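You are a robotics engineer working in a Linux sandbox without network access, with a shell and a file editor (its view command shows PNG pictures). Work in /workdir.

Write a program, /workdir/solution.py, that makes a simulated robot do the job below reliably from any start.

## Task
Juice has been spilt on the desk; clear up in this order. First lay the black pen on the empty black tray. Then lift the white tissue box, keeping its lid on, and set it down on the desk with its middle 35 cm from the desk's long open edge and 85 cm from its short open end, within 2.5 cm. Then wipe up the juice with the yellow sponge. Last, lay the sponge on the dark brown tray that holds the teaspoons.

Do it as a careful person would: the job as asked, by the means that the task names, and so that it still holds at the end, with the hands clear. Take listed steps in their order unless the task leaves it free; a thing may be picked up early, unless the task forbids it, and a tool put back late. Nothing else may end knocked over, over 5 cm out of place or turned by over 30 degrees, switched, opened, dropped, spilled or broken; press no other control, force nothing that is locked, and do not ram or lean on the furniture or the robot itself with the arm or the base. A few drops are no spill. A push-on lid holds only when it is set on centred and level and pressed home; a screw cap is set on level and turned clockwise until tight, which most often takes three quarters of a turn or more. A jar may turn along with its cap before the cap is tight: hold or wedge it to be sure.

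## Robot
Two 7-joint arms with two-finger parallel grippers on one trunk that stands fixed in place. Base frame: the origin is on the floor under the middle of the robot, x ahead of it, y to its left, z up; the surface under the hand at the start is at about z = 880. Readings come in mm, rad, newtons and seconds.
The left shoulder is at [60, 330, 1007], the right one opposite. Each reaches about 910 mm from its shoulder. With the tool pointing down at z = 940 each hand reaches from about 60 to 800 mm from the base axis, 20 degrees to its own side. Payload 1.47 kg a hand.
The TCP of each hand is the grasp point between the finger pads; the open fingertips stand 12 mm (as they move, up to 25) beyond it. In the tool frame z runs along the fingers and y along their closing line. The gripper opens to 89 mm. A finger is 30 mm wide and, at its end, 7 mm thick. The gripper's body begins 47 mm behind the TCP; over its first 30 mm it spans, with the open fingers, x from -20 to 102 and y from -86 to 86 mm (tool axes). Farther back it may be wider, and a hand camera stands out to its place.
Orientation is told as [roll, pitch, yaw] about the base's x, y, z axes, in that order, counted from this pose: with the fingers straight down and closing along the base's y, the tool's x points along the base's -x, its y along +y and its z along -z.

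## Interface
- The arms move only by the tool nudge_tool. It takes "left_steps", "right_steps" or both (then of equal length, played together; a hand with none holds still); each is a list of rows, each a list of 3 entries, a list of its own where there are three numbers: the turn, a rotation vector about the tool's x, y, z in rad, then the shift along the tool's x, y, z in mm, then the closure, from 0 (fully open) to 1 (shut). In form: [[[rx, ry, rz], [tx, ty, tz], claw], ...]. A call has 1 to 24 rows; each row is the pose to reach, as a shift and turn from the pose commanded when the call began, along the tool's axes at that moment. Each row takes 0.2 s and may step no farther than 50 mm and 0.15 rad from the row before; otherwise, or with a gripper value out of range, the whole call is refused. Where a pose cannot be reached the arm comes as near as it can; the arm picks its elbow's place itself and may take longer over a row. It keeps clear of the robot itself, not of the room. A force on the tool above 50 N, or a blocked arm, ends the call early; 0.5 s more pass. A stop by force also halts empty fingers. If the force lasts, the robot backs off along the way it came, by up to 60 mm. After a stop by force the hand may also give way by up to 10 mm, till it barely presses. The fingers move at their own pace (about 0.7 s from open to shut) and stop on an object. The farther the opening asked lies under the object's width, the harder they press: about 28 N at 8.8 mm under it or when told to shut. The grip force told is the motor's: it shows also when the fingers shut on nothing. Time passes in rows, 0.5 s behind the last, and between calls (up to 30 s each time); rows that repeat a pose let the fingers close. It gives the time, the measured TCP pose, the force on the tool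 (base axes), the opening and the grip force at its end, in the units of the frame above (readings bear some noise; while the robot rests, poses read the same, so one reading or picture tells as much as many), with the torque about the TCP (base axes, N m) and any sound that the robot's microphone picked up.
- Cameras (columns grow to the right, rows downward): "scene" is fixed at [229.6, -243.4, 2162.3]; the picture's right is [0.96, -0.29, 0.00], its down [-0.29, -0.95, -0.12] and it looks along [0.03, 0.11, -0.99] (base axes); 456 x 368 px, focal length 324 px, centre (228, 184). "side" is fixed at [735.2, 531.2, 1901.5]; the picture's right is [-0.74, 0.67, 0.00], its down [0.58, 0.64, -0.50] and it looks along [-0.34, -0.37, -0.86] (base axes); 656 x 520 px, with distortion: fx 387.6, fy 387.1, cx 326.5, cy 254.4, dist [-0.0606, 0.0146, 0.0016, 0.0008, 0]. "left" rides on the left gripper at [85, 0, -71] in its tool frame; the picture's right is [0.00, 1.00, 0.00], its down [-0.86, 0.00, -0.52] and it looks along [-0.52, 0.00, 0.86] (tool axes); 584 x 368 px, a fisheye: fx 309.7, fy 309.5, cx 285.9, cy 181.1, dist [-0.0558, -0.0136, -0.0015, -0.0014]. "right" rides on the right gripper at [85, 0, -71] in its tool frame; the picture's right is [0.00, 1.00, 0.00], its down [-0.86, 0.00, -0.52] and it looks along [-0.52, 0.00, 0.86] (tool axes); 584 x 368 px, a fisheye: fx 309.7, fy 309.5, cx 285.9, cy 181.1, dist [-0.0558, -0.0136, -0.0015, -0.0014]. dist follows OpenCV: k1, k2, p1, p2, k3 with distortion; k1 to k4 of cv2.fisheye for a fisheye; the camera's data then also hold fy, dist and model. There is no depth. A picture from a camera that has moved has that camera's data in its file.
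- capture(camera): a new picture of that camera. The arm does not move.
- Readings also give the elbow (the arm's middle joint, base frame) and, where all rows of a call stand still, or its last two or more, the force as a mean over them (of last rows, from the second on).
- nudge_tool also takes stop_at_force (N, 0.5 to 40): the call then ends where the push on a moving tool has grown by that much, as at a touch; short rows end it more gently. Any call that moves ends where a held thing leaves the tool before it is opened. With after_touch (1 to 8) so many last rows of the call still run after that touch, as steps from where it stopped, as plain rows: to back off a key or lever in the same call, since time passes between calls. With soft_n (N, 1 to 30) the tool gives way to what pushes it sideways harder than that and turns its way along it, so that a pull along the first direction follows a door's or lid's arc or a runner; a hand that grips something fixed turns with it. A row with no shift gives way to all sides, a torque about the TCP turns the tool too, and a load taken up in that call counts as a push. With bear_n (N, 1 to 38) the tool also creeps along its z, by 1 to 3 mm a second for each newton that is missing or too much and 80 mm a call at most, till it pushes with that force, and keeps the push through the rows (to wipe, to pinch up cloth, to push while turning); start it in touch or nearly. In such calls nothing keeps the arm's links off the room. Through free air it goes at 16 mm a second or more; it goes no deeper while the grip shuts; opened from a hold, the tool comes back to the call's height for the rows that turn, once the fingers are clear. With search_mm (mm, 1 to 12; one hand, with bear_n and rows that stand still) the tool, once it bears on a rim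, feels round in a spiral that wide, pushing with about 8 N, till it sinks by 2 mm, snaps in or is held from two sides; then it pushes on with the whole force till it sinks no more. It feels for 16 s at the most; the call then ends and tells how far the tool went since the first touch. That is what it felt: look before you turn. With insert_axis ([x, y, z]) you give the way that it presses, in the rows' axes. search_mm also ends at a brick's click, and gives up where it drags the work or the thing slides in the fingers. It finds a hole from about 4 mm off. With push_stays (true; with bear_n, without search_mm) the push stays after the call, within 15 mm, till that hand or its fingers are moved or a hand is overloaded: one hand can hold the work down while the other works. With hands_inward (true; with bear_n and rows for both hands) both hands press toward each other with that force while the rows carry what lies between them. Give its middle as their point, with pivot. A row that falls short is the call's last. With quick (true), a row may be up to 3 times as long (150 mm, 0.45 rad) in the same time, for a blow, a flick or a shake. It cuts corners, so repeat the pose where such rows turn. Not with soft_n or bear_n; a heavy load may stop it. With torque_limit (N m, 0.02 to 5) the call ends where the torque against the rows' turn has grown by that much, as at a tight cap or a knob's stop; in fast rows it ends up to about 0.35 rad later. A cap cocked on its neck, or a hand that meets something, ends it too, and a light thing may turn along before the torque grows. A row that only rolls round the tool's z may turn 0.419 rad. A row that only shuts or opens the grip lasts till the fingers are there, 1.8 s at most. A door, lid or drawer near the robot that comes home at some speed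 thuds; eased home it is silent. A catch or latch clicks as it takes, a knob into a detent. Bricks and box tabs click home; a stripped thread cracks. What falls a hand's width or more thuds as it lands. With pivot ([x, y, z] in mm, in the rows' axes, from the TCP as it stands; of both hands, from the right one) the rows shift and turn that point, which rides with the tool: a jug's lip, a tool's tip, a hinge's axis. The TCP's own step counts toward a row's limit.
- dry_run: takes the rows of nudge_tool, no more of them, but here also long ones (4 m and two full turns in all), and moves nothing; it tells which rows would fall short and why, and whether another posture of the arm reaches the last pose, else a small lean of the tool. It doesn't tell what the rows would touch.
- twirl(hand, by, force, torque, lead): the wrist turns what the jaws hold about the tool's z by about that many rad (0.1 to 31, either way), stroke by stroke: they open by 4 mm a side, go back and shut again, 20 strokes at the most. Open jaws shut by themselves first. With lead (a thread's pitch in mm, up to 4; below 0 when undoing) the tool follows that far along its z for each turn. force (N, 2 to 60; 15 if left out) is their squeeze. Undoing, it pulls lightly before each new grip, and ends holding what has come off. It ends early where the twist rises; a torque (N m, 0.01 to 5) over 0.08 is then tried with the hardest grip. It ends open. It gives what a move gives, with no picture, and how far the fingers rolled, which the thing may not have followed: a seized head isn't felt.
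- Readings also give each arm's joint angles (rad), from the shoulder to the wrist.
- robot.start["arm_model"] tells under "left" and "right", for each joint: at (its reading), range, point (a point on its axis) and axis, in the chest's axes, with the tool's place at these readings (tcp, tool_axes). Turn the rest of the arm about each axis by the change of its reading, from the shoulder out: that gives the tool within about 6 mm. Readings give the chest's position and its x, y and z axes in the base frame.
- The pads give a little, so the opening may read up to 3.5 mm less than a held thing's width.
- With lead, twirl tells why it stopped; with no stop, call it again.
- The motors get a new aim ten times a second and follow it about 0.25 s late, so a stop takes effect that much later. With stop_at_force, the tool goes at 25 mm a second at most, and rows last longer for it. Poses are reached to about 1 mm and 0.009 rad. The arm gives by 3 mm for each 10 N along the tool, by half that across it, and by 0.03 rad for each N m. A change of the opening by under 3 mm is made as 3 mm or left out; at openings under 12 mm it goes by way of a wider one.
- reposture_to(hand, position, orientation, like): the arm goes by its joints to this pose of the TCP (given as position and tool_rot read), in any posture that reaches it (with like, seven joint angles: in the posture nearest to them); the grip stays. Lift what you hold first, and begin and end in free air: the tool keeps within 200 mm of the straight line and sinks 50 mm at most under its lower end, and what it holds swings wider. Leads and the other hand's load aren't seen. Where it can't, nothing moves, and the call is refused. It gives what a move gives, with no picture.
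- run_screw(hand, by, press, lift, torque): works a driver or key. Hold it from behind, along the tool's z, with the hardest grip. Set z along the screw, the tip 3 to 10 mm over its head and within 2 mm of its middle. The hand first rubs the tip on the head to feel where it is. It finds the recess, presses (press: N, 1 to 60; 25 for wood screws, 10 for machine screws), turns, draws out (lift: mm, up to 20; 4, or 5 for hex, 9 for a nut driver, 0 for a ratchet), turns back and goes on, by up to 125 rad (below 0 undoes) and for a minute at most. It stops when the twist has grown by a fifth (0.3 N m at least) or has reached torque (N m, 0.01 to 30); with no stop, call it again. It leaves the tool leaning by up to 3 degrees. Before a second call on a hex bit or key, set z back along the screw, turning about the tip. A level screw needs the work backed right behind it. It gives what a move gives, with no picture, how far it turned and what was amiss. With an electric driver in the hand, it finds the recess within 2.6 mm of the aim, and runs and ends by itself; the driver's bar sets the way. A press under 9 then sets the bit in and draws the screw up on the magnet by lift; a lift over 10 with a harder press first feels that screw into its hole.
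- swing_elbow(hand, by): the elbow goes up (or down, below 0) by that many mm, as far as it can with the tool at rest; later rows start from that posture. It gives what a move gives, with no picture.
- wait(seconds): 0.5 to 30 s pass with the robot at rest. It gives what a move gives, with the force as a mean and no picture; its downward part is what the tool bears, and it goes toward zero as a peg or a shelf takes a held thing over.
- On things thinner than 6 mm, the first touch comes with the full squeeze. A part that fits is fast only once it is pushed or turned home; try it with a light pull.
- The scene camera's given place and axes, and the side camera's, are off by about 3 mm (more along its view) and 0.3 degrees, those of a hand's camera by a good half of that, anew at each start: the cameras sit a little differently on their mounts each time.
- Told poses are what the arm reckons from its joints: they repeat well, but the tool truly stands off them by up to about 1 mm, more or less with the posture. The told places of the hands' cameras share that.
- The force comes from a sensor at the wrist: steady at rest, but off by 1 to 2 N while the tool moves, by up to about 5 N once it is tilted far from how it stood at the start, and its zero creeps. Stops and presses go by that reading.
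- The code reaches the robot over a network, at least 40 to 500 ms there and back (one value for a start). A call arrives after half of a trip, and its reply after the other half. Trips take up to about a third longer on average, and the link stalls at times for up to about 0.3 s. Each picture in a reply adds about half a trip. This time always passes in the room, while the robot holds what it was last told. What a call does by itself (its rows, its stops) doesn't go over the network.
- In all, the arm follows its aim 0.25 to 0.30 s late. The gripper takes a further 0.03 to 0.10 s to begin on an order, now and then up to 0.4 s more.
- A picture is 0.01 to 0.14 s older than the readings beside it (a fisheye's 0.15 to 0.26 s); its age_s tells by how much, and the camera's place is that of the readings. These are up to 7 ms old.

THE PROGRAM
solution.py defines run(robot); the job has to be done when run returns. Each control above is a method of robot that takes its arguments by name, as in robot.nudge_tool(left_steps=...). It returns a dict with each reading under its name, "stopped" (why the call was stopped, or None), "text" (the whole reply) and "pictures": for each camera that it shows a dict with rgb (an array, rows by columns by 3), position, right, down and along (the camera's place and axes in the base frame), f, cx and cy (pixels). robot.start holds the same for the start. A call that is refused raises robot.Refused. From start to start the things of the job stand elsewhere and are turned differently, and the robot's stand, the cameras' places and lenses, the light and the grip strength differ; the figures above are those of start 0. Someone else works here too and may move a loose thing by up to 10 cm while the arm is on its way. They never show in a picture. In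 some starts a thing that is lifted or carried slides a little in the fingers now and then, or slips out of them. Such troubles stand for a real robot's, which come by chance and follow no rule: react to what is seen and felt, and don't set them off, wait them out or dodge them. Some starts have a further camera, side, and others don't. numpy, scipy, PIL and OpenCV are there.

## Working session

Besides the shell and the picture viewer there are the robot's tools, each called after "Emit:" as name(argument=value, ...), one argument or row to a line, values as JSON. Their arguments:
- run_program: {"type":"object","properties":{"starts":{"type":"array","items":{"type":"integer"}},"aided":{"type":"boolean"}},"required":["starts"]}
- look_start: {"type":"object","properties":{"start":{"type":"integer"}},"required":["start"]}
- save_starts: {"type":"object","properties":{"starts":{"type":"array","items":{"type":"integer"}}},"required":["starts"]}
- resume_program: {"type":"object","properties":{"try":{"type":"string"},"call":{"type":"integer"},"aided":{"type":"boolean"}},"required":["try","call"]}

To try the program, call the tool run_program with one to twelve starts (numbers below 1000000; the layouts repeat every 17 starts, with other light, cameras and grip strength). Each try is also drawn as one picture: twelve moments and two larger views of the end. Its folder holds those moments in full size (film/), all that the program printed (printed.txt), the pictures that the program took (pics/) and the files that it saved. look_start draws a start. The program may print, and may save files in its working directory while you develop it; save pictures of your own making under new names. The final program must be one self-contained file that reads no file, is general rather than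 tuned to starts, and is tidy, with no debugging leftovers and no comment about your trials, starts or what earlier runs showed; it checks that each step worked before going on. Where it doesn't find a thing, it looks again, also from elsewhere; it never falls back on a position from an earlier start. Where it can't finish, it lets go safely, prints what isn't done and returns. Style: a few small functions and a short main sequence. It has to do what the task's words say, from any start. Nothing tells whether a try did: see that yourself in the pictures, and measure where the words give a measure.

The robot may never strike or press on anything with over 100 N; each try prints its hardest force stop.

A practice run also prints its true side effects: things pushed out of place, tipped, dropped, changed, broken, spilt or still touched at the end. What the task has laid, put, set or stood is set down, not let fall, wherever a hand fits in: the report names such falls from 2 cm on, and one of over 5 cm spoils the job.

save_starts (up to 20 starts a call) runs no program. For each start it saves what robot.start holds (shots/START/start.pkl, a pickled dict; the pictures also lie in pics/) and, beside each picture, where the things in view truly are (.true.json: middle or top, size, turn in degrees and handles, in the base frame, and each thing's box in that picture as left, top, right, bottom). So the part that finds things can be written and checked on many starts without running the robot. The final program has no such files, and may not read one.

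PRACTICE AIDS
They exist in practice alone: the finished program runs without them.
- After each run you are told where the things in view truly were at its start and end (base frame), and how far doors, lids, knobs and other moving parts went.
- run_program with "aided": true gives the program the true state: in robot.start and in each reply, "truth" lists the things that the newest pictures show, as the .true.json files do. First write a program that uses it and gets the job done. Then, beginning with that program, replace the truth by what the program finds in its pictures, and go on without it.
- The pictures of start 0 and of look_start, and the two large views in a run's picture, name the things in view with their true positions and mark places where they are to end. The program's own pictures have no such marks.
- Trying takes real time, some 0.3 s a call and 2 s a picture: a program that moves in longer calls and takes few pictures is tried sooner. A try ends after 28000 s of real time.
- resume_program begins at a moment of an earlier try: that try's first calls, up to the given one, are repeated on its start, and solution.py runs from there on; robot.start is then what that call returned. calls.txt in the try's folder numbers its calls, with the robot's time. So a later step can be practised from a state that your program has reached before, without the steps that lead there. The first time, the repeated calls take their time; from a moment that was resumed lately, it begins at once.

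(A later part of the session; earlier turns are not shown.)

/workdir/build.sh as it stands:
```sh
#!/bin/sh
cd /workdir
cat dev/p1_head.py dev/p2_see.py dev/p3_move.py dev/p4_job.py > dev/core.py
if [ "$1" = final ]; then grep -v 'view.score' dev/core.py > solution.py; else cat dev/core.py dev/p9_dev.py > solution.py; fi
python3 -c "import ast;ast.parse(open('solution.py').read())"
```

Emit:
run_program(
  starts=[131002,142519,153977,164210,175533,186048,197361,208774,219187,230590,241903,253316],
)

```text
start 131002: the program ran to its end; ended at 212 s after 101 calls; force stops 0; side effects: none; picture: runs/031_start131002/film.png
truly, at the start (base frame, mm): pen middle [199.0, -202.0, 885.0], turned 94.0 degrees; black tray top [368.0, -488.0, 884.0], turned 171.0 degrees; tissue box middle [360.0, 0.0, 907.0], turned 180.0 degrees; desk top top [541.0, -78.0, 880.0], turned 180.0 degrees; sponge middle [350.0, 300.0, 895.0]; brown tray top [665.0, 240.0, 884.0], turned 180.0 degrees; tissue box lid middle [360.0, 0.0, 935.0], turned 180.0 degrees; tissue middle [360.0, 0.0, 930.0], its own corners [[455.0, 46.0, 930.0], [265.0, 46.0, 930.0], [265.0, -46.0, 930.0], [455.0, -46.0, 930.0]], 100% lying open; teaspoon middle [653.0, 240.0, 891.0], turned -90.0 degrees; tea tray middle [665.0, 240.0, 889.0], turned 180.0 degrees; teaspoon middle [685.0, 240.0, 891.0], turned -90.0 degrees; kettle switch middle [534.0, 512.0, 918.0], turned to 0.0 degrees (shut 0.0, open 14.0)
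truly, at the end (base frame, mm): pen middle [361.0, -480.0, 888.0], turned 87.0 degrees; black tray top [368.0, -488.0, 884.0], turned 171.0 degrees; tissue box middle [531.0, -137.0, 907.0], turned 179.0 degrees; desk top top [541.0, -78.0, 880.0], turned 180.0 degrees; sponge middle [574.0, 190.0, 899.0]; brown tray top [665.0, 240.0, 884.0], turned 180.0 degrees; kettle lid middle [631.0, 564.0, 1095.0], turned to -0.0 degrees (shut 0.0, open 82.0); tissue box lid middle [531.0, -137.0, 935.0], turned 179.0 degrees; tissue middle [530.0, -138.0, 930.0], its own corners [[626.0, -93.0, 930.0], [436.0, -92.0, 930.0], [435.0, -184.0, 930.0], [625.0, -185.0, 930.0]], 100% lying open; kettle switch middle [534.0, 512.0, 918.0], turned to 0.0 degrees (shut 0.0, open 14.0); serving tray middle [368.0, -488.0, 889.0], turned 171.0 degrees; lid middle [750.0, -420.0, 1090.0], turned 180.0 degrees; kettle middle [630.0, 536.0, 994.0], turned -90.0 degrees
truly, parts that move: kettle switch turns from 0 (shut) to 14 (open) degrees: 0 at the start, 0 to 0 on the way, 0 at the end; kettle lid turns from 0 (shut) to 82 (open) degrees: -0 at the start, -0 to -0 on the way, -0 at the end; top drawer slides from 0 (shut) to 370 (open) mm: 0 at the start, 0 to 0 on the way, 0 at the end; socket switch turns from -7 (shut) to 7 (open) degrees: -7 at the start, -7 to -7 on the way, -7 at the end; middle drawer slides from 0 (shut) to 370 (open) mm: 0 at the start, 0 to 0 on the way, 0 at the end; spray bottle trigger turns from 0 (shut) to 20 (open) degrees: -0 at the start, -0 to -0 on the way, -0 at the end

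start 142519: the program ran to its end; ended at 235 s after 117 calls; force stops 0; side effects: none; picture: runs/031_start142519/film.png
truly, at the start (base frame, mm): pen middle [253.0, -133.0, 885.0], turned 142.0 degrees; black tray top [299.0, -368.0, 884.0], turned 92.0 degrees; tissue box middle [360.0, 0.0, 907.0], turned 180.0 degrees; desk top top [541.0, -78.0, 880.0], turned 180.0 degrees; sponge middle [350.0, 300.0, 895.0]; brown tray top [665.0, 240.0, 884.0], turned 180.0 degrees; tissue box lid middle [360.0, 0.0, 935.0], turned 180.0 degrees; tissue middle [360.0, 0.0, 930.0], its own corners [[455.0, 46.0, 930.0], [265.0, 46.0, 930.0], [265.0, -46.0, 930.0], [455.0, -46.0, 930.0]], 100% lying open; serving tray middle [299.0, -368.0, 889.0], turned 92.0 degrees; teaspoon middle [653.0, 240.0, 891.0], turned -90.0 degrees; tea tray middle [665.0, 240.0, 889.0], turned 180.0 degrees; teaspoon middle [685.0, 240.0, 891.0], turned -90.0 degrees; kettle switch middle [534.0, 512.0, 918.0], turned to 0.0 degrees (shut 0.0, open 14.0); coaster middle [710.0, 15.0, 883.0], turned -165.0 degrees
truly, at the end (base frame, mm): pen middle [293.0, -364.0, 888.0], turned 139.0 degrees; black tray top [299.0, -368.0, 884.0], turned 92.0 degrees; tissue box middle [539.0, -135.0, 907.0], turned 178.0 degrees; desk top top [541.0, -78.0, 880.0], turned 180.0 degrees; sponge middle [570.0, 186.0, 899.0]; brown tray top [665.0, 240.0, 884.0], turned 180.0 degrees; serving tray middle [299.0, -368.0, 889.0], turned 92.0 degrees; kettle lid middle [631.0, 564.0, 1095.0], turned to -0.0 degrees (shut 0.0, open 82.0); tissue box lid middle [539.0, -135.0, 935.0], turned 178.0 degrees; tissue middle [538.0, -135.0, 930.0], its own corners [[634.0, -92.0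, 930.0], [445.0, -87.0, 930.0], [442.0, -179.0, 930.0], [632.0, -184.0, 930.0]], 100% lying open; kettle switch middle [534.0, 512.0, 918.0], turned to 0.0 degrees (shut 0.0, open 14.0); lid middle [750.0, -420.0, 1090.0], turned 180.0 degrees; kettle middle [630.0, 536.0, 994.0], turned -90.0 degrees
truly, parts that move: kettle switch turns from 0 (shut) to 14 (open) degrees: 0 at the start, 0 to 0 on the way, 0 at the end; kettle lid turns from 0 (shut) to 82 (open) degrees: -0 at the start, -0 to -0 on the way, -0 at the end

start 153977: the program ran to its end; ended at 171 s after 86 calls; force stops 0; side effects: none; picture: runs/031_start153977/film.png
truly, at the start (base frame, mm): pen middle [253.0, -133.0, 885.0], turned 142.0 degrees; black tray top [299.0, -368.0, 884.0], turned 92.0 degrees; tissue box middle [360.0, 0.0, 907.0], turned 180.0 degrees; desk top top [541.0, -78.0, 880.0], turned 180.0 degrees; sponge middle [350.0, 300.0, 895.0]; brown tray top [665.0, 240.0, 884.0], turned 180.0 degrees; tissue box lid middle [360.0, 0.0, 935.0], turned 180.0 degrees; tissue middle [360.0, 0.0, 930.0], its own corners [[455.0, 46.0, 930.0], [265.0, 46.0, 930.0], [265.0, -46.0, 930.0], [455.0, -46.0, 930.0]], 100% lying open; serving tray middle [299.0, -368.0, 889.0], turned 92.0 degrees; teaspoon middle [653.0, 240.0, 891.0], turned -90.0 degrees; tea tray middle [665.0, 240.0, 889.0], turned 180.0 degrees; teaspoon middle [685.0, 240.0, 891.0], turned -90.0 degrees
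truly, at the end (base frame, mm): pen middle [293.0, -363.0, 889.0], turned 140.0 degrees; black tray top [299.0, -368.0, 884.0], turned 92.0 degrees; tissue box middle [534.0, -135.0, 907.0], turned 178.0 degrees; desk top top [541.0, -78.0, 880.0], turned 180.0 degrees; sponge middle [574.0, 192.0, 899.0]; brown tray top [665.0, 240.0, 884.0], turned 180.0 degrees; serving tray middle [299.0, -368.0, 889.0], turned 92.0 degrees; kettle lid middle [631.0, 564.0, 1095.0], turned to -0.0 degrees (shut 0.0, open 82.0); tissue box lid middle [534.0, -135.0, 935.0], turned 178.0 degrees; tissue middle [533.0, -136.0, 930.0], its own corners [[630.0, -93.0, 930.0], [440.0, -87.0, 930.0], [437.0, -179.0, 930.0], [627.0, -185.0, 930.0]], 100% lying open; kettle switch middle [534.0, 512.0, 918.0], turned to 0.0 degrees (shut 0.0, open 14.0); lid middle [750.0, -420.0, 1090.0], turned 180.0 degrees; kettle middle [630.0, 536.0, 994.0], turned -90.0 degrees
truly, parts that move: kettle lid turns from 0 (shut) to 82 (open) degrees: -0 at the start, -0 to -0 on the way, -0 at the end; kettle switch turns from 0 (shut) to 14 (open) degrees: 0 at the start, 0 to 0 on the way, 0 at the end; channel down key slides from 0 (shut) to 1 (open) mm: -0 at the start, -0 to -0 on the way, -0 at the end; volume down key slides from 0 (shut) to 1 (open) mm: -0 at the start, -0 to -0 on the way, -0 at the end; volume up key slides from 0 (shut) to 1 (open) mm: -0 at the start, -0 to -0 on the way, -0 at the end; middle drawer slides from 0 (shut) to 370 (open) mm: 0 at the start, 0 to 0 on the way, 0 at the end

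start 164210: the program ran to its end; ended at 187 s after 104 calls; force stops 0; side effects: none; picture: runs/031_start164210/film.png
truly, at the start (base frame, mm): pen middle [297.0, -54.0, 885.0], turned -25.0 degrees; black tray top [399.0, -459.0, 884.0], turned 84.0 degrees; tissue box middle [360.0, 100.0, 907.0], turned 180.0 degrees; desk top top [541.0, 22.0, 880.0], turned 180.0 degrees; sponge middle [350.0, 400.0, 895.0]; brown tray top [665.0, 340.0, 884.0], turned 180.0 degrees; tissue box lid middle [360.0, 100.0, 935.0], turned 180.0 degrees; tissue middle [360.0, 100.0, 930.0], its own corners [[455.0, 146.0, 930.0], [265.0, 146.0, 930.0], [265.0, 54.0, 930.0], [455.0, 54.0, 930.0]], 100% lying open; teaspoon middle [653.0, 340.0, 891.0], turned -90.0 degrees; tea tray middle [665.0, 340.0, 889.0], turned 180.0 degrees; teaspoon middle [685.0, 340.0, 891.0], turned -90.0 degrees
truly, at the end (base frame, mm): pen middle [365.0, -331.0, 888.0], turned -21.0 degrees; black tray top [399.0, -459.0, 884.0], turned 84.0 degrees; tissue box middle [531.0, -35.0, 907.0], turned 179.0 degrees; desk top top [541.0, 22.0, 880.0], turned 180.0 degrees; sponge middle [577.0, 269.0, 899.0]; brown tray top [665.0, 340.0, 884.0], turned 180.0 degrees; serving tray middle [399.0, -459.0, 889.0], turned 84.0 degrees; lid middle [750.0, -320.0, 1090.0], turned 180.0 degrees; tissue box lid middle [531.0, -35.0, 935.0], turned 179.0 degrees; kettle lid middle [631.0, 664.0, 1095.0], turned to -0.0 degrees (shut 0.0, open 82.0); tissue middle [530.0, -36.0, 930.0], its own corners [[626.0, 8.0, 930.0], [436.0, 12.0, 930.0], [435.0, -80.0, 930.0], [625.0, -84.0, 930.0]], 100% lying open
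truly, parts that move: kettle lid turns from 0 (shut) to 82 (open) degrees: -0 at the start, -0 to -0 on the way, -0 at the end; kettle switch turns from 0 (shut) to 14 (open) degrees: 0 at the start, 0 to 0 on the way, 0 at the end; spray bottle trigger turns from 0 (shut) to 20 (open) degrees: -0 at the start, -0 to -0 on the way, -0 at the end

start 175533: the program ran to its end; ended at 162 s after 86 calls; force stops 0; side effects: none; picture: runs/031_start175533/film.png
truly, at the start (base frame, mm): pen middle [253.0, -133.0, 885.0], turned 142.0 degrees; black tray top [299.0, -368.0, 884.0], turned 92.0 degrees; tissue box middle [360.0, 0.0, 907.0], turned 180.0 degrees; desk top top [541.0, -78.0, 880.0], turned 180.0 degrees; sponge middle [350.0, 300.0, 895.0]; brown tray top [665.0, 240.0, 884.0], turned 180.0 degrees; tissue box lid middle [360.0, 0.0, 935.0], turned 180.0 degrees; tissue middle [360.0, 0.0, 930.0], its own corners [[455.0, 46.0, 930.0], [265.0, 46.0, 930.0], [265.0, -46.0, 930.0], [455.0, -46.0, 930.0]], 100% lying open; serving tray middle [299.0, -368.0, 889.0], turned 92.0 degrees; teaspoon middle [653.0, 240.0, 891.0], turned -90.0 degrees; tea tray middle [665.0, 240.0, 889.0], turned 180.0 degrees; teaspoon middle [685.0, 240.0, 891.0], turned -90.0 degrees; coaster middle [710.0, 15.0, 883.0], turned -165.0 degrees
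truly, at the end (base frame, mm): pen middle [293.0, -361.0, 889.0], turned 139.0 degrees; black tray top [299.0, -368.0, 884.0], turned 92.0 degrees; tissue box middle [538.0, -134.0, 907.0], turned 179.0 degrees; desk top top [541.0, -78.0, 880.0], turned 180.0 degrees; sponge middle [570.0, 185.0, 899.0]; brown tray top [665.0, 240.0, 884.0], turned 180.0 degrees; serving tray middle [299.0, -368.0, 889.0], turned 92.0 degrees; kettle lid middle [631.0, 564.0, 1095.0], turned to -0.0 degrees (shut 0.0, open 82.0); tissue box lid middle [538.0, -134.0, 935.0], turned 179.0 degrees; tissue middle [537.0, -135.0, 930.0], its own corners [[633.0, -90.0, 930.0], [443.0, -87.0, 930.0], [441.0, -179.0, 930.0], [631.0, -182.0, 930.0]], 100% lying open; kettle switch middle [534.0, 512.0, 918.0], turned to 0.0 degrees (shut 0.0, open 14.0); lid middle [750.0, -420.0, 1090.0], turned 180.0 degrees; kettle middle [630.0, 536.0, 994.0], turned -90.0 degrees
truly, parts that move: kettle lid turns from 0 (shut) to 82 (open) degrees: -0 at the start, -0 to -0 on the way, -0 at the end; kettle switch turns from 0 (shut) to 14 (open) degrees: 0 at the start, 0 to 0 on the way, 0 at the end; channel down key slides from 0 (shut) to 1 (open) mm: -0 at the start, -0 to -0 on the way, -0 at the end; volume down key slides from 0 (shut) to 1 (open) mm: -0 at the start, -0 to -0 on the way, -0 at the end; volume up key slides from 0 (shut) to 1 (open) mm: -0 at the start, -0 to -0 on the way, -0 at the end

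start 186048: the program ran to its end; ended at 188 s after 86 calls; force stops 0; side effects: none; picture: runs/031_start186048/film.png
truly, at the start (base frame, mm): pen middle [199.0, -202.0, 885.0], turned 94.0 degrees; black tray top [368.0, -488.0, 884.0], turned 171.0 degrees; tissue box middle [360.0, 0.0, 907.0], turned 180.0 degrees; desk top top [541.0, -78.0, 880.0], turned 180.0 degrees; sponge middle [350.0, 300.0, 895.0]; brown tray top [665.0, 240.0, 884.0], turned 180.0 degrees; tissue box lid middle [360.0, 0.0, 935.0], turned 180.0 degrees; tissue middle [360.0, 0.0, 930.0], its own corners [[455.0, 46.0, 930.0], [265.0, 46.0, 930.0], [265.0, -46.0, 930.0], [455.0, -46.0, 930.0]], 100% lying open; teaspoon middle [653.0, 240.0, 891.0], turned -90.0 degrees; tea tray middle [665.0, 240.0, 889.0], turned 180.0 degrees; teaspoon middle [685.0, 240.0, 891.0], turned -90.0 degrees; coaster middle [710.0, 15.0, 883.0], turned -165.0 degrees
truly, at the end (base frame, mm): pen middle [369.0, -482.0, 889.0], turned 93.0 degrees; black tray top [368.0, -488.0, 884.0], turned 171.0 degrees; tissue box middle [533.0, -130.0, 907.0], turned 178.0 degrees; desk top top [541.0, -78.0, 880.0], turned 180.0 degrees; sponge middle [569.0, 189.0, 899.0]; brown tray top [665.0, 240.0, 884.0], turned 180.0 degrees; kettle lid middle [631.0, 564.0, 1095.0], turned to -0.0 degrees (shut 0.0, open 82.0); tissue box lid middle [533.0, -130.0, 935.0], turned 178.0 degrees; tissue middle [532.0, -131.0, 930.0], its own corners [[629.0, -88.0, 930.0], [439.0, -82.0, 930.0], [436.0, -174.0, 930.0], [626.0, -180.0, 930.0]], 100% lying open; kettle switch middle [534.0, 512.0, 918.0], turned to 0.0 degrees (shut 0.0, open 14.0); serving tray middle [368.0, -488.0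, 889.0], turned 171.0 degrees; lid middle [750.0, -420.0, 1090.0], turned 180.0 degrees; kettle middle [630.0, 536.0, 994.0], turned -90.0 degrees
truly, parts that move: kettle lid turns from 0 (shut) to 82 (open) degrees: -0 at the start, -0 to -0 on the way, -0 at the end; kettle switch turns from 0 (shut) to 14 (open) degrees: 0 at the start, 0 to 0 on the way, 0 at the end; socket switch turns from -7 (shut) to 7 (open) degrees: -7 at the start, -7 to -7 on the way, -7 at the end; menu key slides from 0 (shut) to 1 (open) mm: -0 at the start, -0 to -0 on the way, -0 at the end

start 197361: the program ran to its end; ended at 196 s after 86 calls; force stops 0; side effects: none; picture: runs/031_start197361/film.png
truly, at the start (base frame, mm): pen middle [253.0, -133.0, 885.0], turned 142.0 degrees; black tray top [299.0, -368.0, 884.0], turned 92.0 degrees; tissue box middle [360.0, 0.0, 907.0], turned 180.0 degrees; desk top top [541.0, -78.0, 880.0], turned 180.0 degrees; sponge middle [350.0, 300.0, 895.0]; brown tray top [665.0, 240.0, 884.0], turned 180.0 degrees; tissue box lid middle [360.0, 0.0, 935.0], turned 180.0 degrees; tissue middle [360.0, 0.0, 930.0], its own corners [[455.0, 46.0, 930.0], [265.0, 46.0, 930.0], [265.0, -46.0, 930.0], [455.0, -46.0, 930.0]], 100% lying open; serving tray middle [299.0, -368.0, 889.0], turned 92.0 degrees
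truly, at the end (base frame, mm): pen middle [296.0, -363.0, 889.0], turned 140.0 degrees; black tray top [299.0, -368.0, 884.0], turned 92.0 degrees; tissue box middle [535.0, -137.0, 907.0], turned 179.0 degrees; desk top top [541.0, -78.0, 880.0], turned 180.0 degrees; sponge middle [570.0, 188.0, 899.0]; brown tray top [665.0, 240.0, 884.0], turned 180.0 degrees; serving tray middle [299.0, -368.0, 889.0], turned 92.0 degrees; kettle lid middle [631.0, 564.0, 1095.0], turned to -0.0 degrees (shut 0.0, open 82.0); tissue box lid middle [535.0, -137.0, 935.0], turned 179.0 degrees; tissue middle [535.0, -138.0, 930.0], its own corners [[630.0, -94.0, 930.0], [440.0, -91.0, 930.0], [439.0, -183.0, 930.0], [629.0, -186.0, 930.0]], 100% lying open; kettle switch middle [534.0, 512.0, 918.0], turned to 0.0 degrees (shut 0.0, open 14.0); lid middle [750.0, -420.0, 1090.0], turned 180.0 degrees; kettle middle [630.0, 536.0, 994.0], turned -90.0 degrees
truly, parts that move: kettle lid turns from 0 (shut) to 82 (open) degrees: -0 at the start, -0 to -0 on the way, -0 at the end; kettle switch turns from 0 (shut) to 14 (open) degrees: 0 at the start, 0 to 0 on the way, 0 at the end; channel down key slides from 0 (shut) to 1 (open) mm: -0 at the start, -0 to -0 on the way, -0 at the end; volume down key slides from 0 (shut) to 1 (open) mm: -0 at the start, -0 to -0 on the way, -0 at the end; channel up key slides from 0 (shut) to 1 (open) mm: -0 at the start, -0 to -0 on the way, -0 at the end; volume up key slides from 0 (shut) to 1 (open) mm: -0 at the start, -0 to -0 on the way, -0 at the end; spray bottle trigger turns from 0 (shut) to 20 (open) degrees: -0 at the start, -0 to -0 on the way, -0 at the end

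start 208774: the program ran to its end; ended at 159 s after 86 calls; force stops 0; side effects: none; picture: runs/031_start208774/film.png
truly, at the start (base frame, mm): pen middle [261.0, -136.0, 885.0], turned 127.0 degrees; black tray top [351.0, -514.0, 884.0], turned -127.0 degrees; tissue box middle [360.0, 50.0, 907.0], turned 180.0 degrees; desk top top [541.0, -28.0, 880.0], turned 180.0 degrees; sponge middle [350.0, 350.0, 895.0]; brown tray top [665.0, 290.0, 884.0], turned 180.0 degrees; tissue box lid middle [360.0, 50.0, 935.0], turned 180.0 degrees; tissue middle [360.0, 50.0, 930.0], its own corners [[455.0, 96.0, 930.0], [265.0, 96.0, 930.0], [265.0, 4.0, 930.0], [455.0, 4.0, 930.0]], 100% lying open; teaspoon middle [653.0, 290.0, 891.0], turned -90.0 degrees; tea tray middle [665.0, 290.0, 889.0], turned 180.0 degrees
truly, at the end (base frame, mm): pen middle [346.0, -508.0, 889.0], turned 126.0 degrees; black tray top [351.0, -514.0, 884.0], turned -127.0 degrees; tissue box middle [532.0, -83.0, 907.0], turned -177.0 degrees; desk top top [541.0, -28.0, 880.0], turned 180.0 degrees; sponge middle [567.0, 237.0, 899.0]; brown tray top [665.0, 290.0, 884.0], turned 180.0 degrees; kettle lid middle [631.0, 614.0, 1095.0], turned to -0.0 degrees (shut 0.0, open 82.0); tissue box lid middle [532.0, -83.0, 935.0], turned -177.0 degrees; tissue middle [532.0, -84.0, 930.0], its own corners [[625.0, -34.0, 930.0], [435.0, -41.0, 930.0], [438.0, -133.0, 930.0], [628.0, -126.0, 930.0]], 100% lying open; lid middle [750.0, -370.0, 1090.0], turned 180.0 degrees; serving tray middle [351.0, -514.0, 889.0], turned -127.0 degrees; kettle switch middle [534.0, 562.0, 918.0], turned to 0.0 degrees (shut 0.0, open 14.0)
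truly, parts that move: kettle lid turns from 0 (shut) to 82 (open) degrees: -0 at the start, -0 to -0 on the way, -0 at the end; kettle switch turns from 0 (shut) to 14 (open) degrees: 0 at the start, 0 to 0 on the way, 0 at the end; channel down key slides from 0 (shut) to 1 (open) mm: -0 at the start, -0 to -0 on the way, -0 at the end; ok key slides from 0 (shut) to 1 (open) mm: -0 at the start, -0 to -0 on the way, -0 at the end; socket switch turns from -7 (shut) to 7 (open) degrees: -7 at the start, -7 to -7 on the way, -7 at the end; menu key slides from 0 (shut) to 1 (open) mm: -0 at the start, -0 to -0 on the way, -0 at the end; mute key slides from 0 (shut) to 1 (open) mm: -0 at the start, -0 to -0 on the way, -0 at the end; spray bottle trigger turns from 0 (shut) to 20 (open) degrees: -0 at the start, -0 to -0 on the way, -0 at the end

start 219187: the program ran to its end; ended at 165 s after 87 calls; force stops 0; side effects: none; picture: runs/031_start219187/film.png
truly, at the start (base frame, mm): pen middle [290.0, -226.0, 885.0], turned 48.0 degrees; black tray top [482.0, -641.0, 884.0], turned -168.0 degrees; tissue box middle [410.0, -50.0, 907.0], turned 180.0 degrees; desk top top [591.0, -128.0, 880.0], turned 180.0 degrees; sponge middle [400.0, 250.0, 895.0]; brown tray top [715.0, 190.0, 884.0], turned 180.0 degrees; tissue box lid middle [410.0, -50.0, 935.0], turned 180.0 degrees; tissue middle [410.0, -50.0, 930.0], its own corners [[505.0, -4.0, 930.0], [315.0, -4.0, 930.0], [315.0, -96.0, 930.0], [505.0, -96.0, 930.0]], 100% lying open; teaspoon middle [703.0, 190.0, 891.0], turned -90.0 degrees; tea tray middle [715.0, 190.0, 889.0], turned 180.0 degrees
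truly, at the end (base frame, mm): pen middle [481.0, -645.0, 888.0], turned 48.0 degrees; black tray top [482.0, -641.0, 884.0], turned -168.0 degrees; tissue box middle [583.0, -189.0, 907.0], turned 179.0 degrees; desk top top [591.0, -128.0, 880.0], turned 180.0 degrees; sponge middle [626.0, 137.0, 899.0]; brown tray top [715.0, 190.0, 884.0], turned 180.0 degrees; kettle lid middle [681.0, 514.0, 1095.0], turned to -0.0 degrees (shut 0.0, open 82.0); tissue box lid middle [583.0, -189.0, 935.0], turned 179.0 degrees; tissue middle [582.0, -189.0, 930.0], its own corners [[678.0, -145.0, 930.0], [488.0, -142.0, 930.0], [486.0, -234.0, 930.0], [676.0, -237.0, 930.0]], 100% lying open; kettle switch middle [584.0, 462.0, 918.0], turned to 0.0 degrees (shut 0.0, open 14.0); kettle middle [680.0, 486.0, 994.0], turned -90.0 degrees
truly, parts that move: kettle lid turns from 0 (shut) to 82 (open) degrees: -0 at the start, -0 to -0 on the way, -0 at the end; kettle switch turns from 0 (shut) to 14 (open) degrees: 0 at the start, 0 to 0 on the way, 0 at the end; socket switch turns from -7 (shut) to 7 (open) degrees: -7 at the start, -7 to -7 on the way, -7 at the end; spray bottle trigger turns from 0 (shut) to 20 (open) degrees: -0 at the start, -0 to -0 on the way, -0 at the end

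start 230590: the program ran to its end; ended at 170 s after 88 calls; force stops 0; side effects: none; picture: runs/031_start230590/film.png
truly, at the start (base frame, mm): pen middle [284.0, -106.0, 885.0], turned -87.0 degrees; black tray top [352.0, -527.0, 884.0], turned 45.0 degrees; tissue box middle [360.0, 50.0, 907.0], turned 180.0 degrees; desk top top [541.0, -28.0, 880.0], turned 180.0 degrees; sponge middle [350.0, 350.0, 895.0]; brown tray top [665.0, 290.0, 884.0], turned 180.0 degrees; tissue box lid middle [360.0, 50.0, 935.0], turned 180.0 degrees; tissue middle [360.0, 50.0, 930.0], its own corners [[455.0, 96.0, 930.0], [265.0, 96.0, 930.0], [265.0, 4.0, 930.0], [455.0, 4.0, 930.0]], 100% lying open; teaspoon middle [653.0, 290.0, 891.0], turned -90.0 degrees; tea tray middle [665.0, 290.0, 889.0], turned 180.0 degrees; teaspoon middle [685.0, 290.0, 891.0], turned -90.0 degrees; coaster middle [710.0, 65.0, 883.0], turned -165.0 degrees
truly, at the end (base frame, mm): pen middle [350.0, -532.0, 888.0], turned -87.0 degrees; black tray top [352.0, -527.0, 884.0], turned 45.0 degrees; tissue box middle [536.0, -82.0, 907.0], turned 179.0 degrees; desk top top [541.0, -28.0, 880.0], turned 180.0 degrees; sponge middle [572.0, 225.0, 899.0]; brown tray top [665.0, 290.0, 884.0], turned 180.0 degrees; kettle lid middle [631.0, 614.0, 1095.0], turned to -0.0 degrees (shut 0.0, open 82.0); tissue box lid middle [536.0, -82.0, 935.0], turned 179.0 degrees; lid middle [750.0, -370.0, 1090.0], turned 180.0 degrees; tissue middle [535.0, -82.0, 930.0], its own corners [[631.0, -38.0, 930.0], [441.0, -35.0, 930.0], [440.0, -127.0, 930.0], [630.0, -130.0, 930.0]], 100% lying open; serving tray middle [352.0, -527.0, 889.0], turned 45.0 degrees; kettle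 switch middle [534.0, 562.0, 918.0], turned to 0.0 degrees (shut 0.0, open 14.0)
truly, parts that move: kettle lid turns from 0 (shut) to 82 (open) degrees: -0 at the start, -0 to -0 on the way, -0 at the end; kettle switch turns from 0 (shut) to 14 (open) degrees: 0 at the start, 0 to 0 on the way, 0 at the end; socket switch turns from -7 (shut) to 7 (open) degrees: -7 at the start, -7 to -7 on the way, -7 at the end; spray bottle trigger turns from 0 (shut) to 20 (open) degrees: -0 at the start, -0 to -0 on the way, -0 at the end

start 241903: the program ran to its end; ended at 177 s after 89 calls; force stops 0; side effects: none; picture: runs/031_start241903/film.png
truly, at the start (base frame, mm): pen middle [349.0, -252.0, 885.0], turned 1.0 degrees; black tray top [420.0, -510.0, 884.0], turned 61.0 degrees; tissue box middle [410.0, -50.0, 907.0], turned 180.0 degrees; desk top top [591.0, -128.0, 880.0], turned 180.0 degrees; sponge middle [400.0, 250.0, 895.0]; brown tray top [715.0, 190.0, 884.0], turned 180.0 degrees; tissue box lid middle [410.0, -50.0, 935.0], turned 180.0 degrees; tissue middle [410.0, -50.0, 930.0], its own corners [[505.0, -4.0, 930.0], [315.0, -4.0, 930.0], [315.0, -96.0, 930.0], [505.0, -96.0, 930.0]], 100% lying open
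truly, at the end (base frame, mm): pen middle [423.0, -511.0, 889.0], turned 4.0 degrees; black tray top [420.0, -510.0, 884.0], turned 61.0 degrees; tissue box middle [584.0, -182.0, 907.0], turned 179.0 degrees; desk top top [591.0, -128.0, 880.0], turned 180.0 degrees; sponge middle [622.0, 140.0, 899.0]; brown tray top [715.0, 190.0, 884.0], turned 180.0 degrees; kettle lid middle [681.0, 514.0, 1095.0], turned to -0.0 degrees (shut 0.0, open 82.0); tissue box lid middle [584.0, -182.0, 935.0], turned 179.0 degrees; tissue middle [583.0, -183.0, 930.0], its own corners [[679.0, -139.0, 930.0], [489.0, -135.0, 930.0], [487.0, -227.0, 930.0], [677.0, -231.0, 930.0]], 100% lying open; kettle switch middle [584.0, 462.0, 918.0], turned to 0.0 degrees (shut 0.0, open 14.0); serving tray middle [420.0, -510.0, 889.0], turned 61.0 degrees; kettle middle [680.0, 486.0, 994.0], turned -90.0 degrees
truly, parts that move: kettle lid turns from 0 (shut) to 82 (open) degrees: -0 at the start, -0 to -0 on the way, -0 at the end; kettle switch turns from 0 (shut) to 14 (open) degrees: 0 at the start, 0 to 0 on the way, 0 at the end; volume down key slides from 0 (shut) to 1 (open) mm: -0 at the start, -0 to -0 on the way, -0 at the end; ok key slides from 0 (shut) to 1 (open) mm: -0 at the start, -0 to -0 on the way, -0 at the end; spray bottle trigger turns from 0 (shut) to 20 (open) degrees: -0 at the start, -0 to -0 on the way, -0 at the end

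start 253316: the program ran to its end; ended at 198 s after 88 calls; force stops 0; side effects: none; picture: runs/031_start253316/film.png
truly, at the start (base frame, mm): pen middle [308.0, -326.0, 885.0], turned 150.0 degrees; black tray top [411.0, -519.0, 884.0], turned 180.0 degrees; tissue box middle [360.0, 0.0, 907.0], turned 180.0 degrees; desk top top [541.0, -78.0, 880.0], turned 180.0 degrees; sponge middle [350.0, 300.0, 895.0]; brown tray top [665.0, 240.0, 884.0], turned 180.0 degrees; tissue box lid middle [360.0, 0.0, 935.0], turned 180.0 degrees; tissue middle [360.0, 0.0, 930.0], its own corners [[455.0, 46.0, 930.0], [265.0, 46.0, 930.0], [265.0, -46.0, 930.0], [455.0, -46.0, 930.0]], 100% lying open; teaspoon middle [653.0, 240.0, 891.0], turned -90.0 degrees; tea tray middle [665.0, 240.0, 889.0], turned 180.0 degrees; teaspoon middle [685.0, 240.0, 891.0], turned -90.0 degrees; serving tray middle [411.0, -519.0, 889.0], turned 180.0 degrees
truly, at the end (base frame, mm): pen middle [412.0, -512.0, 888.0], turned 150.0 degrees; black tray top [411.0, -519.0, 884.0], turned 180.0 degrees; tissue box middle [535.0, -133.0, 907.0], turned 180.0 degrees; desk top top [541.0, -78.0, 880.0], turned 180.0 degrees; sponge middle [574.0, 202.0, 899.0]; brown tray top [665.0, 240.0, 884.0], turned 180.0 degrees; kettle lid middle [631.0, 564.0, 1095.0], turned to -0.0 degrees (shut 0.0, open 82.0); tissue box lid middle [535.0, -133.0, 935.0], turned 180.0 degrees; tissue middle [536.0, -134.0, 930.0], its own corners [[631.0, -88.0, 930.0], [441.0, -88.0, 930.0], [441.0, -180.0, 930.0], [630.0, -180.0, 930.0]], 100% lying open; kettle switch middle [534.0, 512.0, 918.0], turned to 0.0 degrees (shut 0.0, open 14.0); serving tray middle [411.0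, -519.0, 889.0], turned 180.0 degrees; lid middle [750.0, -420.0, 1090.0], turned 180.0 degrees; kettle middle [630.0, 536.0, 994.0], turned -90.0 degrees
truly, parts that move: kettle lid turns from 0 (shut) to 82 (open) degrees: -0 at the start, -0 to -0 on the way, -0 at the end; kettle switch turns from 0 (shut) to 14 (open) degrees: 0 at the start, 0 to 0 on the way, 0 at the end; dryer mains switch turns from -7 (shut) to 7 (open) degrees: -7 at the start, -7 to -7 on the way, -7 at the end; socket switch turns from -7 (shut) to 7 (open) degrees: -7 at the start, -7 to -7 on the way, -7 at the end; spray bottle trigger turns from 0 (shut) to 20 (open) degrees: -0 at the start, -0 to -0 on the way, -0 at the end
```

```bash
cd /workdir; python3 dev/fin.py 031; for s in 131002 142519 164210; do echo == $s; awk '{printf "%s:%s ", $1, $NF} END{print ""}' runs/031_start$s/calls.txt | sed 's/nudge_tool/n/g; s/capture/c/g' | cut -c1-900; done; head -5 runs/031_start164210/calls.txt
```

```text
031_start131002 calls 101 waits at [] ''
031_start142519 calls 117 waits at [] ''
031_start153977 calls 86 waits at [] ''
031_start164210 calls 104 waits at [] ''
031_start175533 calls 86 waits at [] ''
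031_start186048 calls 86 waits at [] ''
031_start197361 calls 86 waits at [] ''
031_start208774 calls 86 waits at [] ''
031_start219187 calls 87 waits at [] ''
031_start230590 calls 88 waits at [] ''
031_start241903 calls 89 waits at [] ''
031_start253316 calls 88 waits at [] ''
== 131002
1:n 2:c 3:n 4:c 5:c 6:n 7:c 8:n 9:c 10:c 11:n 12:c 13:n 14:c 15:n 16:c 17:n 18:n 19:n 20:n 21:n 22:n 23:n 24:c 25:n 26:c 27:n 28:c 29:n 30:c 31:n 32:n 33:n 34:n 35:n 36:n 37:n 38:n 39:n 40:n 41:n 42:c 43:n 44:c 45:n 46:c 47:c 48:n 49:c 50:c 51:n 52:n 53:n 54:n 55:n 56:n 57:n 58:n 59:n 60:n 61:n 62:n 63:c 64:c 65:n 66:n 67:c 68:n 69:c 70:n 71:c 72:n 73:c 74:n 75:c 76:n 77:n 78:n 79:n 80:n 81:n 82:n 83:n 84:n 85:n 86:n 87:n 88:n 89:n 90:n 91:n 92:n 93:c 94:n 95:n 96:n 97:n 98:n 99:c 100:c 101:n 
== 142519
1:n 2:c 3:n 4:c 5:c 6:n 7:c 8:n 9:c 10:c 11:n 12:c 13:n 14:c 15:n 16:c 17:n 18:n 19:n 20:n 21:n 22:n 23:n 24:n 25:c 26:c 27:n 28:c 29:n 30:c 31:n 32:c 33:n 34:n 35:n 36:n 37:n 38:n 39:n 40:c 41:c 42:n 43:c 44:n 45:c 46:n 47:c 48:n 49:n 50:n 51:n 52:n 53:n 54:n 55:n 56:n 57:n 58:n 59:c 60:n 61:c 62:n 63:c 64:c 65:n 66:c 67:c 68:n 69:n 70:n 71:n 72:n 73:n 74:n 75:n 76:n 77:n 78:n 79:n 80:c 81:c 82:n 83:n 84:c 85:n 86:c 87:n 88:c 89:n 90:c 91:n 92:c 93:n 94:n 95:n 96:n 97:n 98:n 99:n 100:n 101:n 102:n 103:n 104:n 105:n 106:n 107:n 108:n 109:c 110:n 111:n 112:n 113:n 114:n 115:c 116:c 117:n 
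== 164210
1:n 2:c 3:n 4:c 5:c 6:n 7:c 8:n 9:c 10:c 11:n 12:c 13:n 14:c 15:n 16:c 17:n 18:n 19:n 20:n 21:n 22:n 23:n 24:n 25:n 26:c 27:c 28:n 29:c 30:n 31:c 32:n 33:c 34:n 35:n 36:n 37:n 38:n 39:n 40:n 41:n 42:n 43:c 44:c 45:n 46:c 47:n 48:c 49:n 50:c 51:c 52:n 53:c 54:c 55:n 56:n 57:n 58:n 59:n 60:n 61:n 62:n 63:n 64:n 65:n 66:n 67:c 68:c 69:n 70:n 71:c 72:n 73:c 74:n 75:c 76:n 77:c 78:n 79:c 80:n 81:n 82:n 83:n 84:n 85:n 86:n 87:n 88:n 89:n 90:n 91:n 92:n 93:n 94:n 95:n 96:c 97:n 98:n 99:n 100:n 101:n 102:c 103:c 104:n 
1 2.6 s nudge_tool
2 2.7 s capture
3 6.9 s nudge_tool
4 7.0 s capture
5 7.8 s capture
```

View /workdir/pics/fin.png

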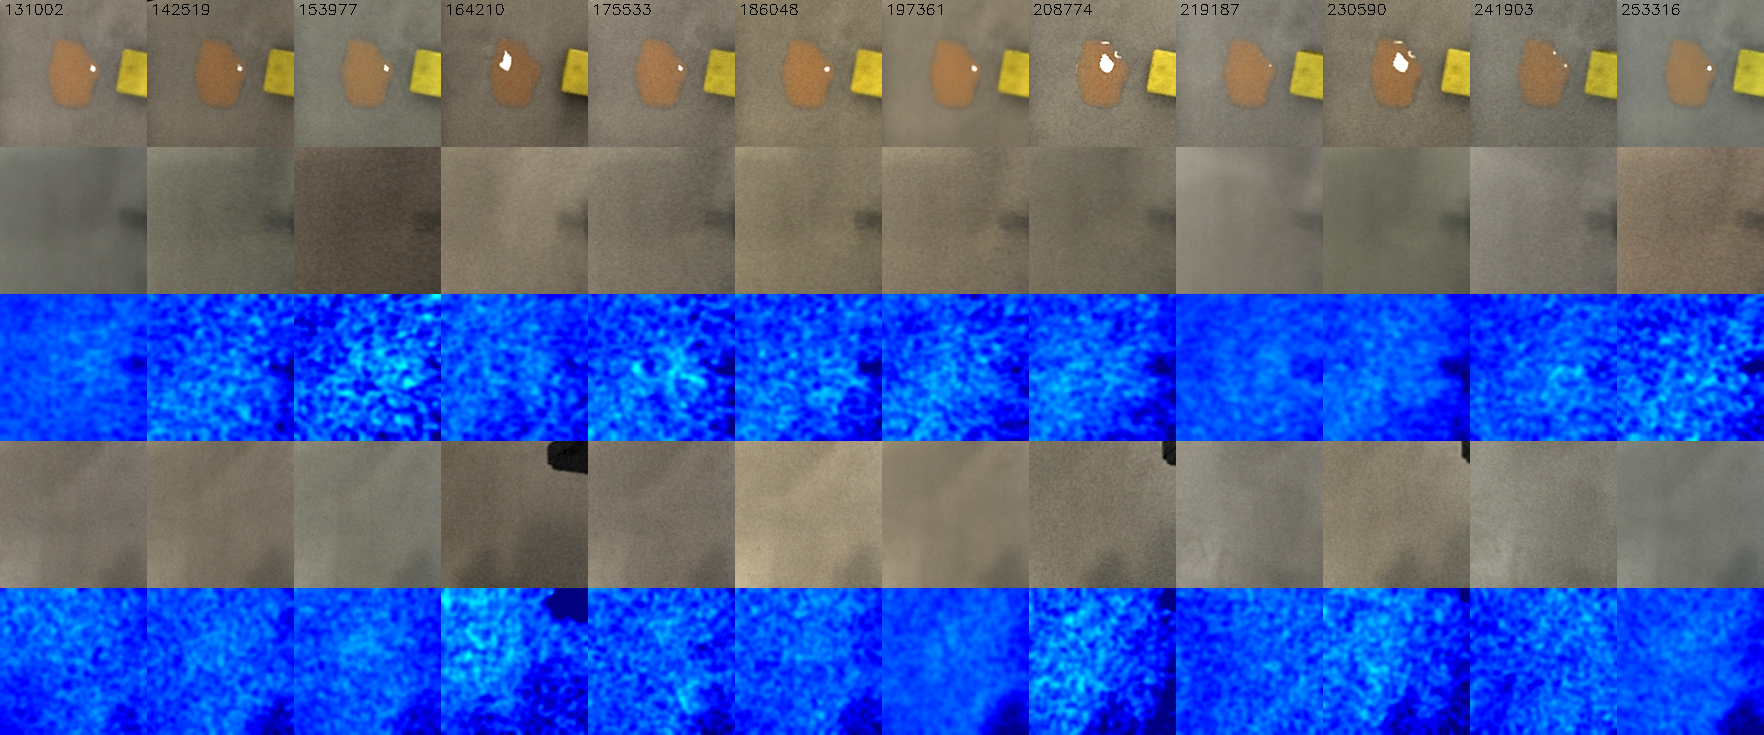

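View /workdir/runs/031_start164210/film.png

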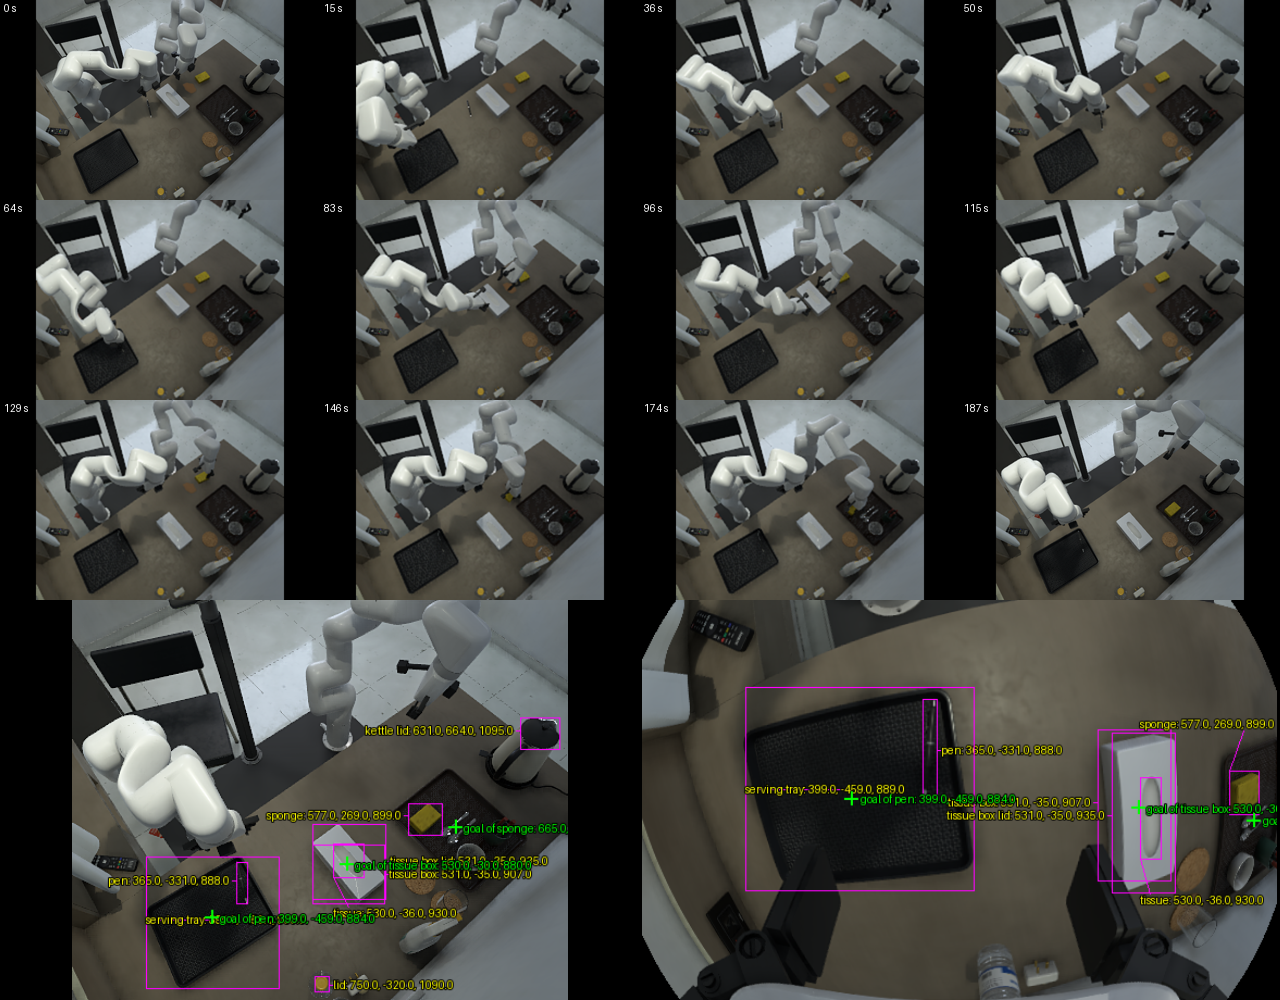

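```bash
cd /workdir && ./build.sh
```

```text
(no output)
```

Emit:
run_program(
  starts=[131002,142519,164210],
  aided=true,
)

```text
start 131002: the program ran to its end; ended at 183 s after 86 calls; force stops 0; side effects: none; picture: runs/032_start131002/film.png
truly, at the start (base frame, mm): pen middle [199.0, -202.0, 885.0], turned 94.0 degrees; black tray top [368.0, -488.0, 884.0], turned 171.0 degrees; tissue box middle [360.0, 0.0, 907.0], turned 180.0 degrees; desk top top [541.0, -78.0, 880.0], turned 180.0 degrees; sponge middle [350.0, 300.0, 895.0]; brown tray top [665.0, 240.0, 884.0], turned 180.0 degrees; tissue box lid middle [360.0, 0.0, 935.0], turned 180.0 degrees; tissue middle [360.0, 0.0, 930.0], its own corners [[455.0, 46.0, 930.0], [265.0, 46.0, 930.0], [265.0, -46.0, 930.0], [455.0, -46.0, 930.0]], 100% lying open; teaspoon middle [653.0, 240.0, 891.0], turned -90.0 degrees; tea tray middle [665.0, 240.0, 889.0], turned 180.0 degrees; teaspoon middle [685.0, 240.0, 891.0], turned -90.0 degrees; kettle switch middle [534.0, 512.0, 918.0], turned to 0.0 degrees (shut 0.0, open 14.0)
truly, at the end (base frame, mm): pen middle [367.0, -482.0, 888.0], turned 92.0 degrees; black tray top [368.0, -488.0, 884.0], turned 171.0 degrees; tissue box middle [530.0, -138.0, 907.0], turned 179.0 degrees; desk top top [541.0, -78.0, 880.0], turned 180.0 degrees; sponge middle [573.0, 187.0, 899.0]; brown tray top [665.0, 240.0, 884.0], turned 180.0 degrees; kettle lid middle [631.0, 564.0, 1095.0], turned to -0.0 degrees (shut 0.0, open 82.0); tissue box lid middle [530.0, -138.0, 935.0], turned 179.0 degrees; tissue middle [530.0, -139.0, 930.0], its own corners [[625.0, -95.0, 930.0], [435.0, -91.0, 930.0], [434.0, -183.0, 930.0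], [624.0, -187.0, 930.0]], 100% lying open; kettle switch middle [534.0, 512.0, 918.0], turned to 0.0 degrees (shut 0.0, open 14.0); serving tray middle [368.0, -488.0, 889.0], turned 171.0 degrees; lid middle [750.0, -420.0, 1090.0], turned 180.0 degrees; kettle middle [630.0, 536.0, 994.0], turned -90.0 degrees
truly, parts that move: kettle switch turns from 0 (shut) to 14 (open) degrees: 0 at the start, 0 to 0 on the way, 0 at the end; kettle lid turns from 0 (shut) to 82 (open) degrees: -0 at the start, -0 to -0 on the way, -0 at the end; top drawer slides from 0 (shut) to 370 (open) mm: 0 at the start, 0 to 0 on the way, 0 at the end; socket switch turns from -7 (shut) to 7 (open) degrees: -7 at the start, -7 to -7 on the way, -7 at the end; middle drawer slides from 0 (shut) to 370 (open) mm: 0 at the start, 0 to 0 on the way, 0 at the end; spray bottle trigger turns from 0 (shut) to 20 (open) degrees: -0 at the start, -0 to -0 on the way, -0 at the end

start 142519: the program ran to its end; ended at 187 s after 91 calls; force stops 0; side effects: none; picture: runs/032_start142519/film.png
truly, at the start (base frame, mm): pen middle [253.0, -133.0, 885.0], turned 142.0 degrees; black tray top [299.0, -368.0, 884.0], turned 92.0 degrees; tissue box middle [360.0, 0.0, 907.0], turned 180.0 degrees; desk top top [541.0, -78.0, 880.0], turned 180.0 degrees; sponge middle [350.0, 300.0, 895.0]; brown tray top [665.0, 240.0, 884.0], turned 180.0 degrees; tissue box lid middle [360.0, 0.0, 935.0], turned 180.0 degrees; tissue middle [360.0, 0.0, 930.0], its own corners [[455.0, 46.0, 930.0], [265.0, 46.0, 930.0], [265.0, -46.0, 930.0], [455.0, -46.0, 930.0]], 100% lying open; serving tray middle [299.0, -368.0, 889.0], turned 92.0 degrees; teaspoon middle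 [653.0, 240.0, 891.0], turned -90.0 degrees; tea tray middle [665.0, 240.0, 889.0], turned 180.0 degrees; teaspoon middle [685.0, 240.0, 891.0], turned -90.0 degrees; kettle switch middle [534.0, 512.0, 918.0], turned to 0.0 degrees (shut 0.0, open 14.0); coaster middle [710.0, 15.0, 883.0], turned -165.0 degrees
truly, at the end (base frame, mm): pen middle [301.0, -353.0, 888.0], turned 144.0 degrees; black tray top [299.0, -368.0, 884.0], turned 92.0 degrees; tissue box middle [538.0, -134.0, 907.0], turned 179.0 degrees; desk top top [541.0, -78.0, 880.0], turned 180.0 degrees; sponge middle [571.0, 186.0, 899.0]; brown tray top [665.0, 240.0, 884.0], turned 180.0 degrees; serving tray middle [299.0, -368.0, 889.0], turned 92.0 degrees; kettle lid middle [631.0, 564.0, 1095.0], turned to -0.0 degrees (shut 0.0, open 82.0); tissue box lid middle [538.0, -134.0, 935.0], turned 179.0 degrees; tissue middle [538.0, -134.0, 930.0], its own corners [[634.0, -89.0, 930.0], [444.0, -87.0, 930.0], [443.0, -179.0, 930.0], [633.0, -181.0, 930.0]], 100% lying open; kettle switch middle [534.0, 512.0, 918.0], turned to 0.0 degrees (shut 0.0, open 14.0); lid middle [750.0, -420.0, 1090.0], turned 180.0 degrees; kettle middle [630.0, 536.0, 994.0], turned -90.0 degrees
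truly, parts that move: kettle switch turns from 0 (shut) to 14 (open) degrees: 0 at the start, 0 to 0 on the way, 0 at the end; kettle lid turns from 0 (shut) to 82 (open) degrees: -0 at the start, -0 to -0 on the way, -0 at the end; volume down key slides from 0 (shut) to 1 (open) mm: -0 at the start, -0 to -0 on the way, -0 at the end; volume up key slides from 0 (shut) to 1 (open) mm: -0 at the start, -0 to -0 on the way, -0 at the end

start 164210: the program ran to its end; ended at 163 s after 87 calls; force stops 0; side effects: none; picture: runs/032_start164210/film.png
truly, at the start (base frame, mm): pen middle [297.0, -54.0, 885.0], turned -25.0 degrees; black tray top [399.0, -459.0, 884.0], turned 84.0 degrees; tissue box middle [360.0, 100.0, 907.0], turned 180.0 degrees; desk top top [541.0, 22.0, 880.0], turned 180.0 degrees; sponge middle [350.0, 400.0, 895.0]; brown tray top [665.0, 340.0, 884.0], turned 180.0 degrees; tissue box lid middle [360.0, 100.0, 935.0], turned 180.0 degrees; tissue middle [360.0, 100.0, 930.0], its own corners [[455.0, 146.0, 930.0], [265.0, 146.0, 930.0], [265.0, 54.0, 930.0], [455.0, 54.0, 930.0]], 100% lying open; teaspoon middle [653.0, 340.0, 891.0], turned -90.0 degrees; tea tray middle [665.0, 340.0, 889.0], turned 180.0 degrees; teaspoon middle [685.0, 340.0, 891.0], turned -90.0 degrees
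truly, at the end (base frame, mm): pen middle [398.0, -464.0, 888.0], turned -27.0 degrees; black tray top [399.0, -459.0, 884.0], turned 84.0 degrees; tissue box middle [534.0, -35.0, 907.0], turned 178.0 degrees; desk top top [541.0, 22.0, 880.0], turned 180.0 degrees; sponge middle [579.0, 273.0, 899.0]; brown tray top [665.0, 340.0, 884.0], turned 180.0 degrees; serving tray middle [399.0, -459.0, 889.0], turned 84.0 degrees; lid middle [750.0, -320.0, 1090.0], turned 180.0 degrees; tissue box lid middle [534.0, -35.0, 935.0], turned 178.0 degrees; tissue middle [534.0, -36.0, 930.0], its own corners [[630.0, 7.0, 930.0], [440.0, 12.0, 930.0], [437.0, -79.0, 930.0], [627.0, -85.0, 930.0]], 100% lying open; kettle lid middle [631.0, 664.0, 1095.0], turned to -0.0 degrees (shut 0.0, open 82.0)
truly, parts that move: kettle lid turns from 0 (shut) to 82 (open) degrees: -0 at the start, -0 to -0 on the way, -0 at the end; kettle switch turns from 0 (shut) to 14 (open) degrees: 0 at the start, 0 to 0 on the way, 0 at the end; socket switch turns from -7 (shut) to 7 (open) degrees: -7 at the start, -7 to -7 on the way, -7 at the end; spray bottle trigger turns from 0 (shut) to 20 (open) degrees: -0 at the start, -0 to -0 on the way, -0 at the end
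```

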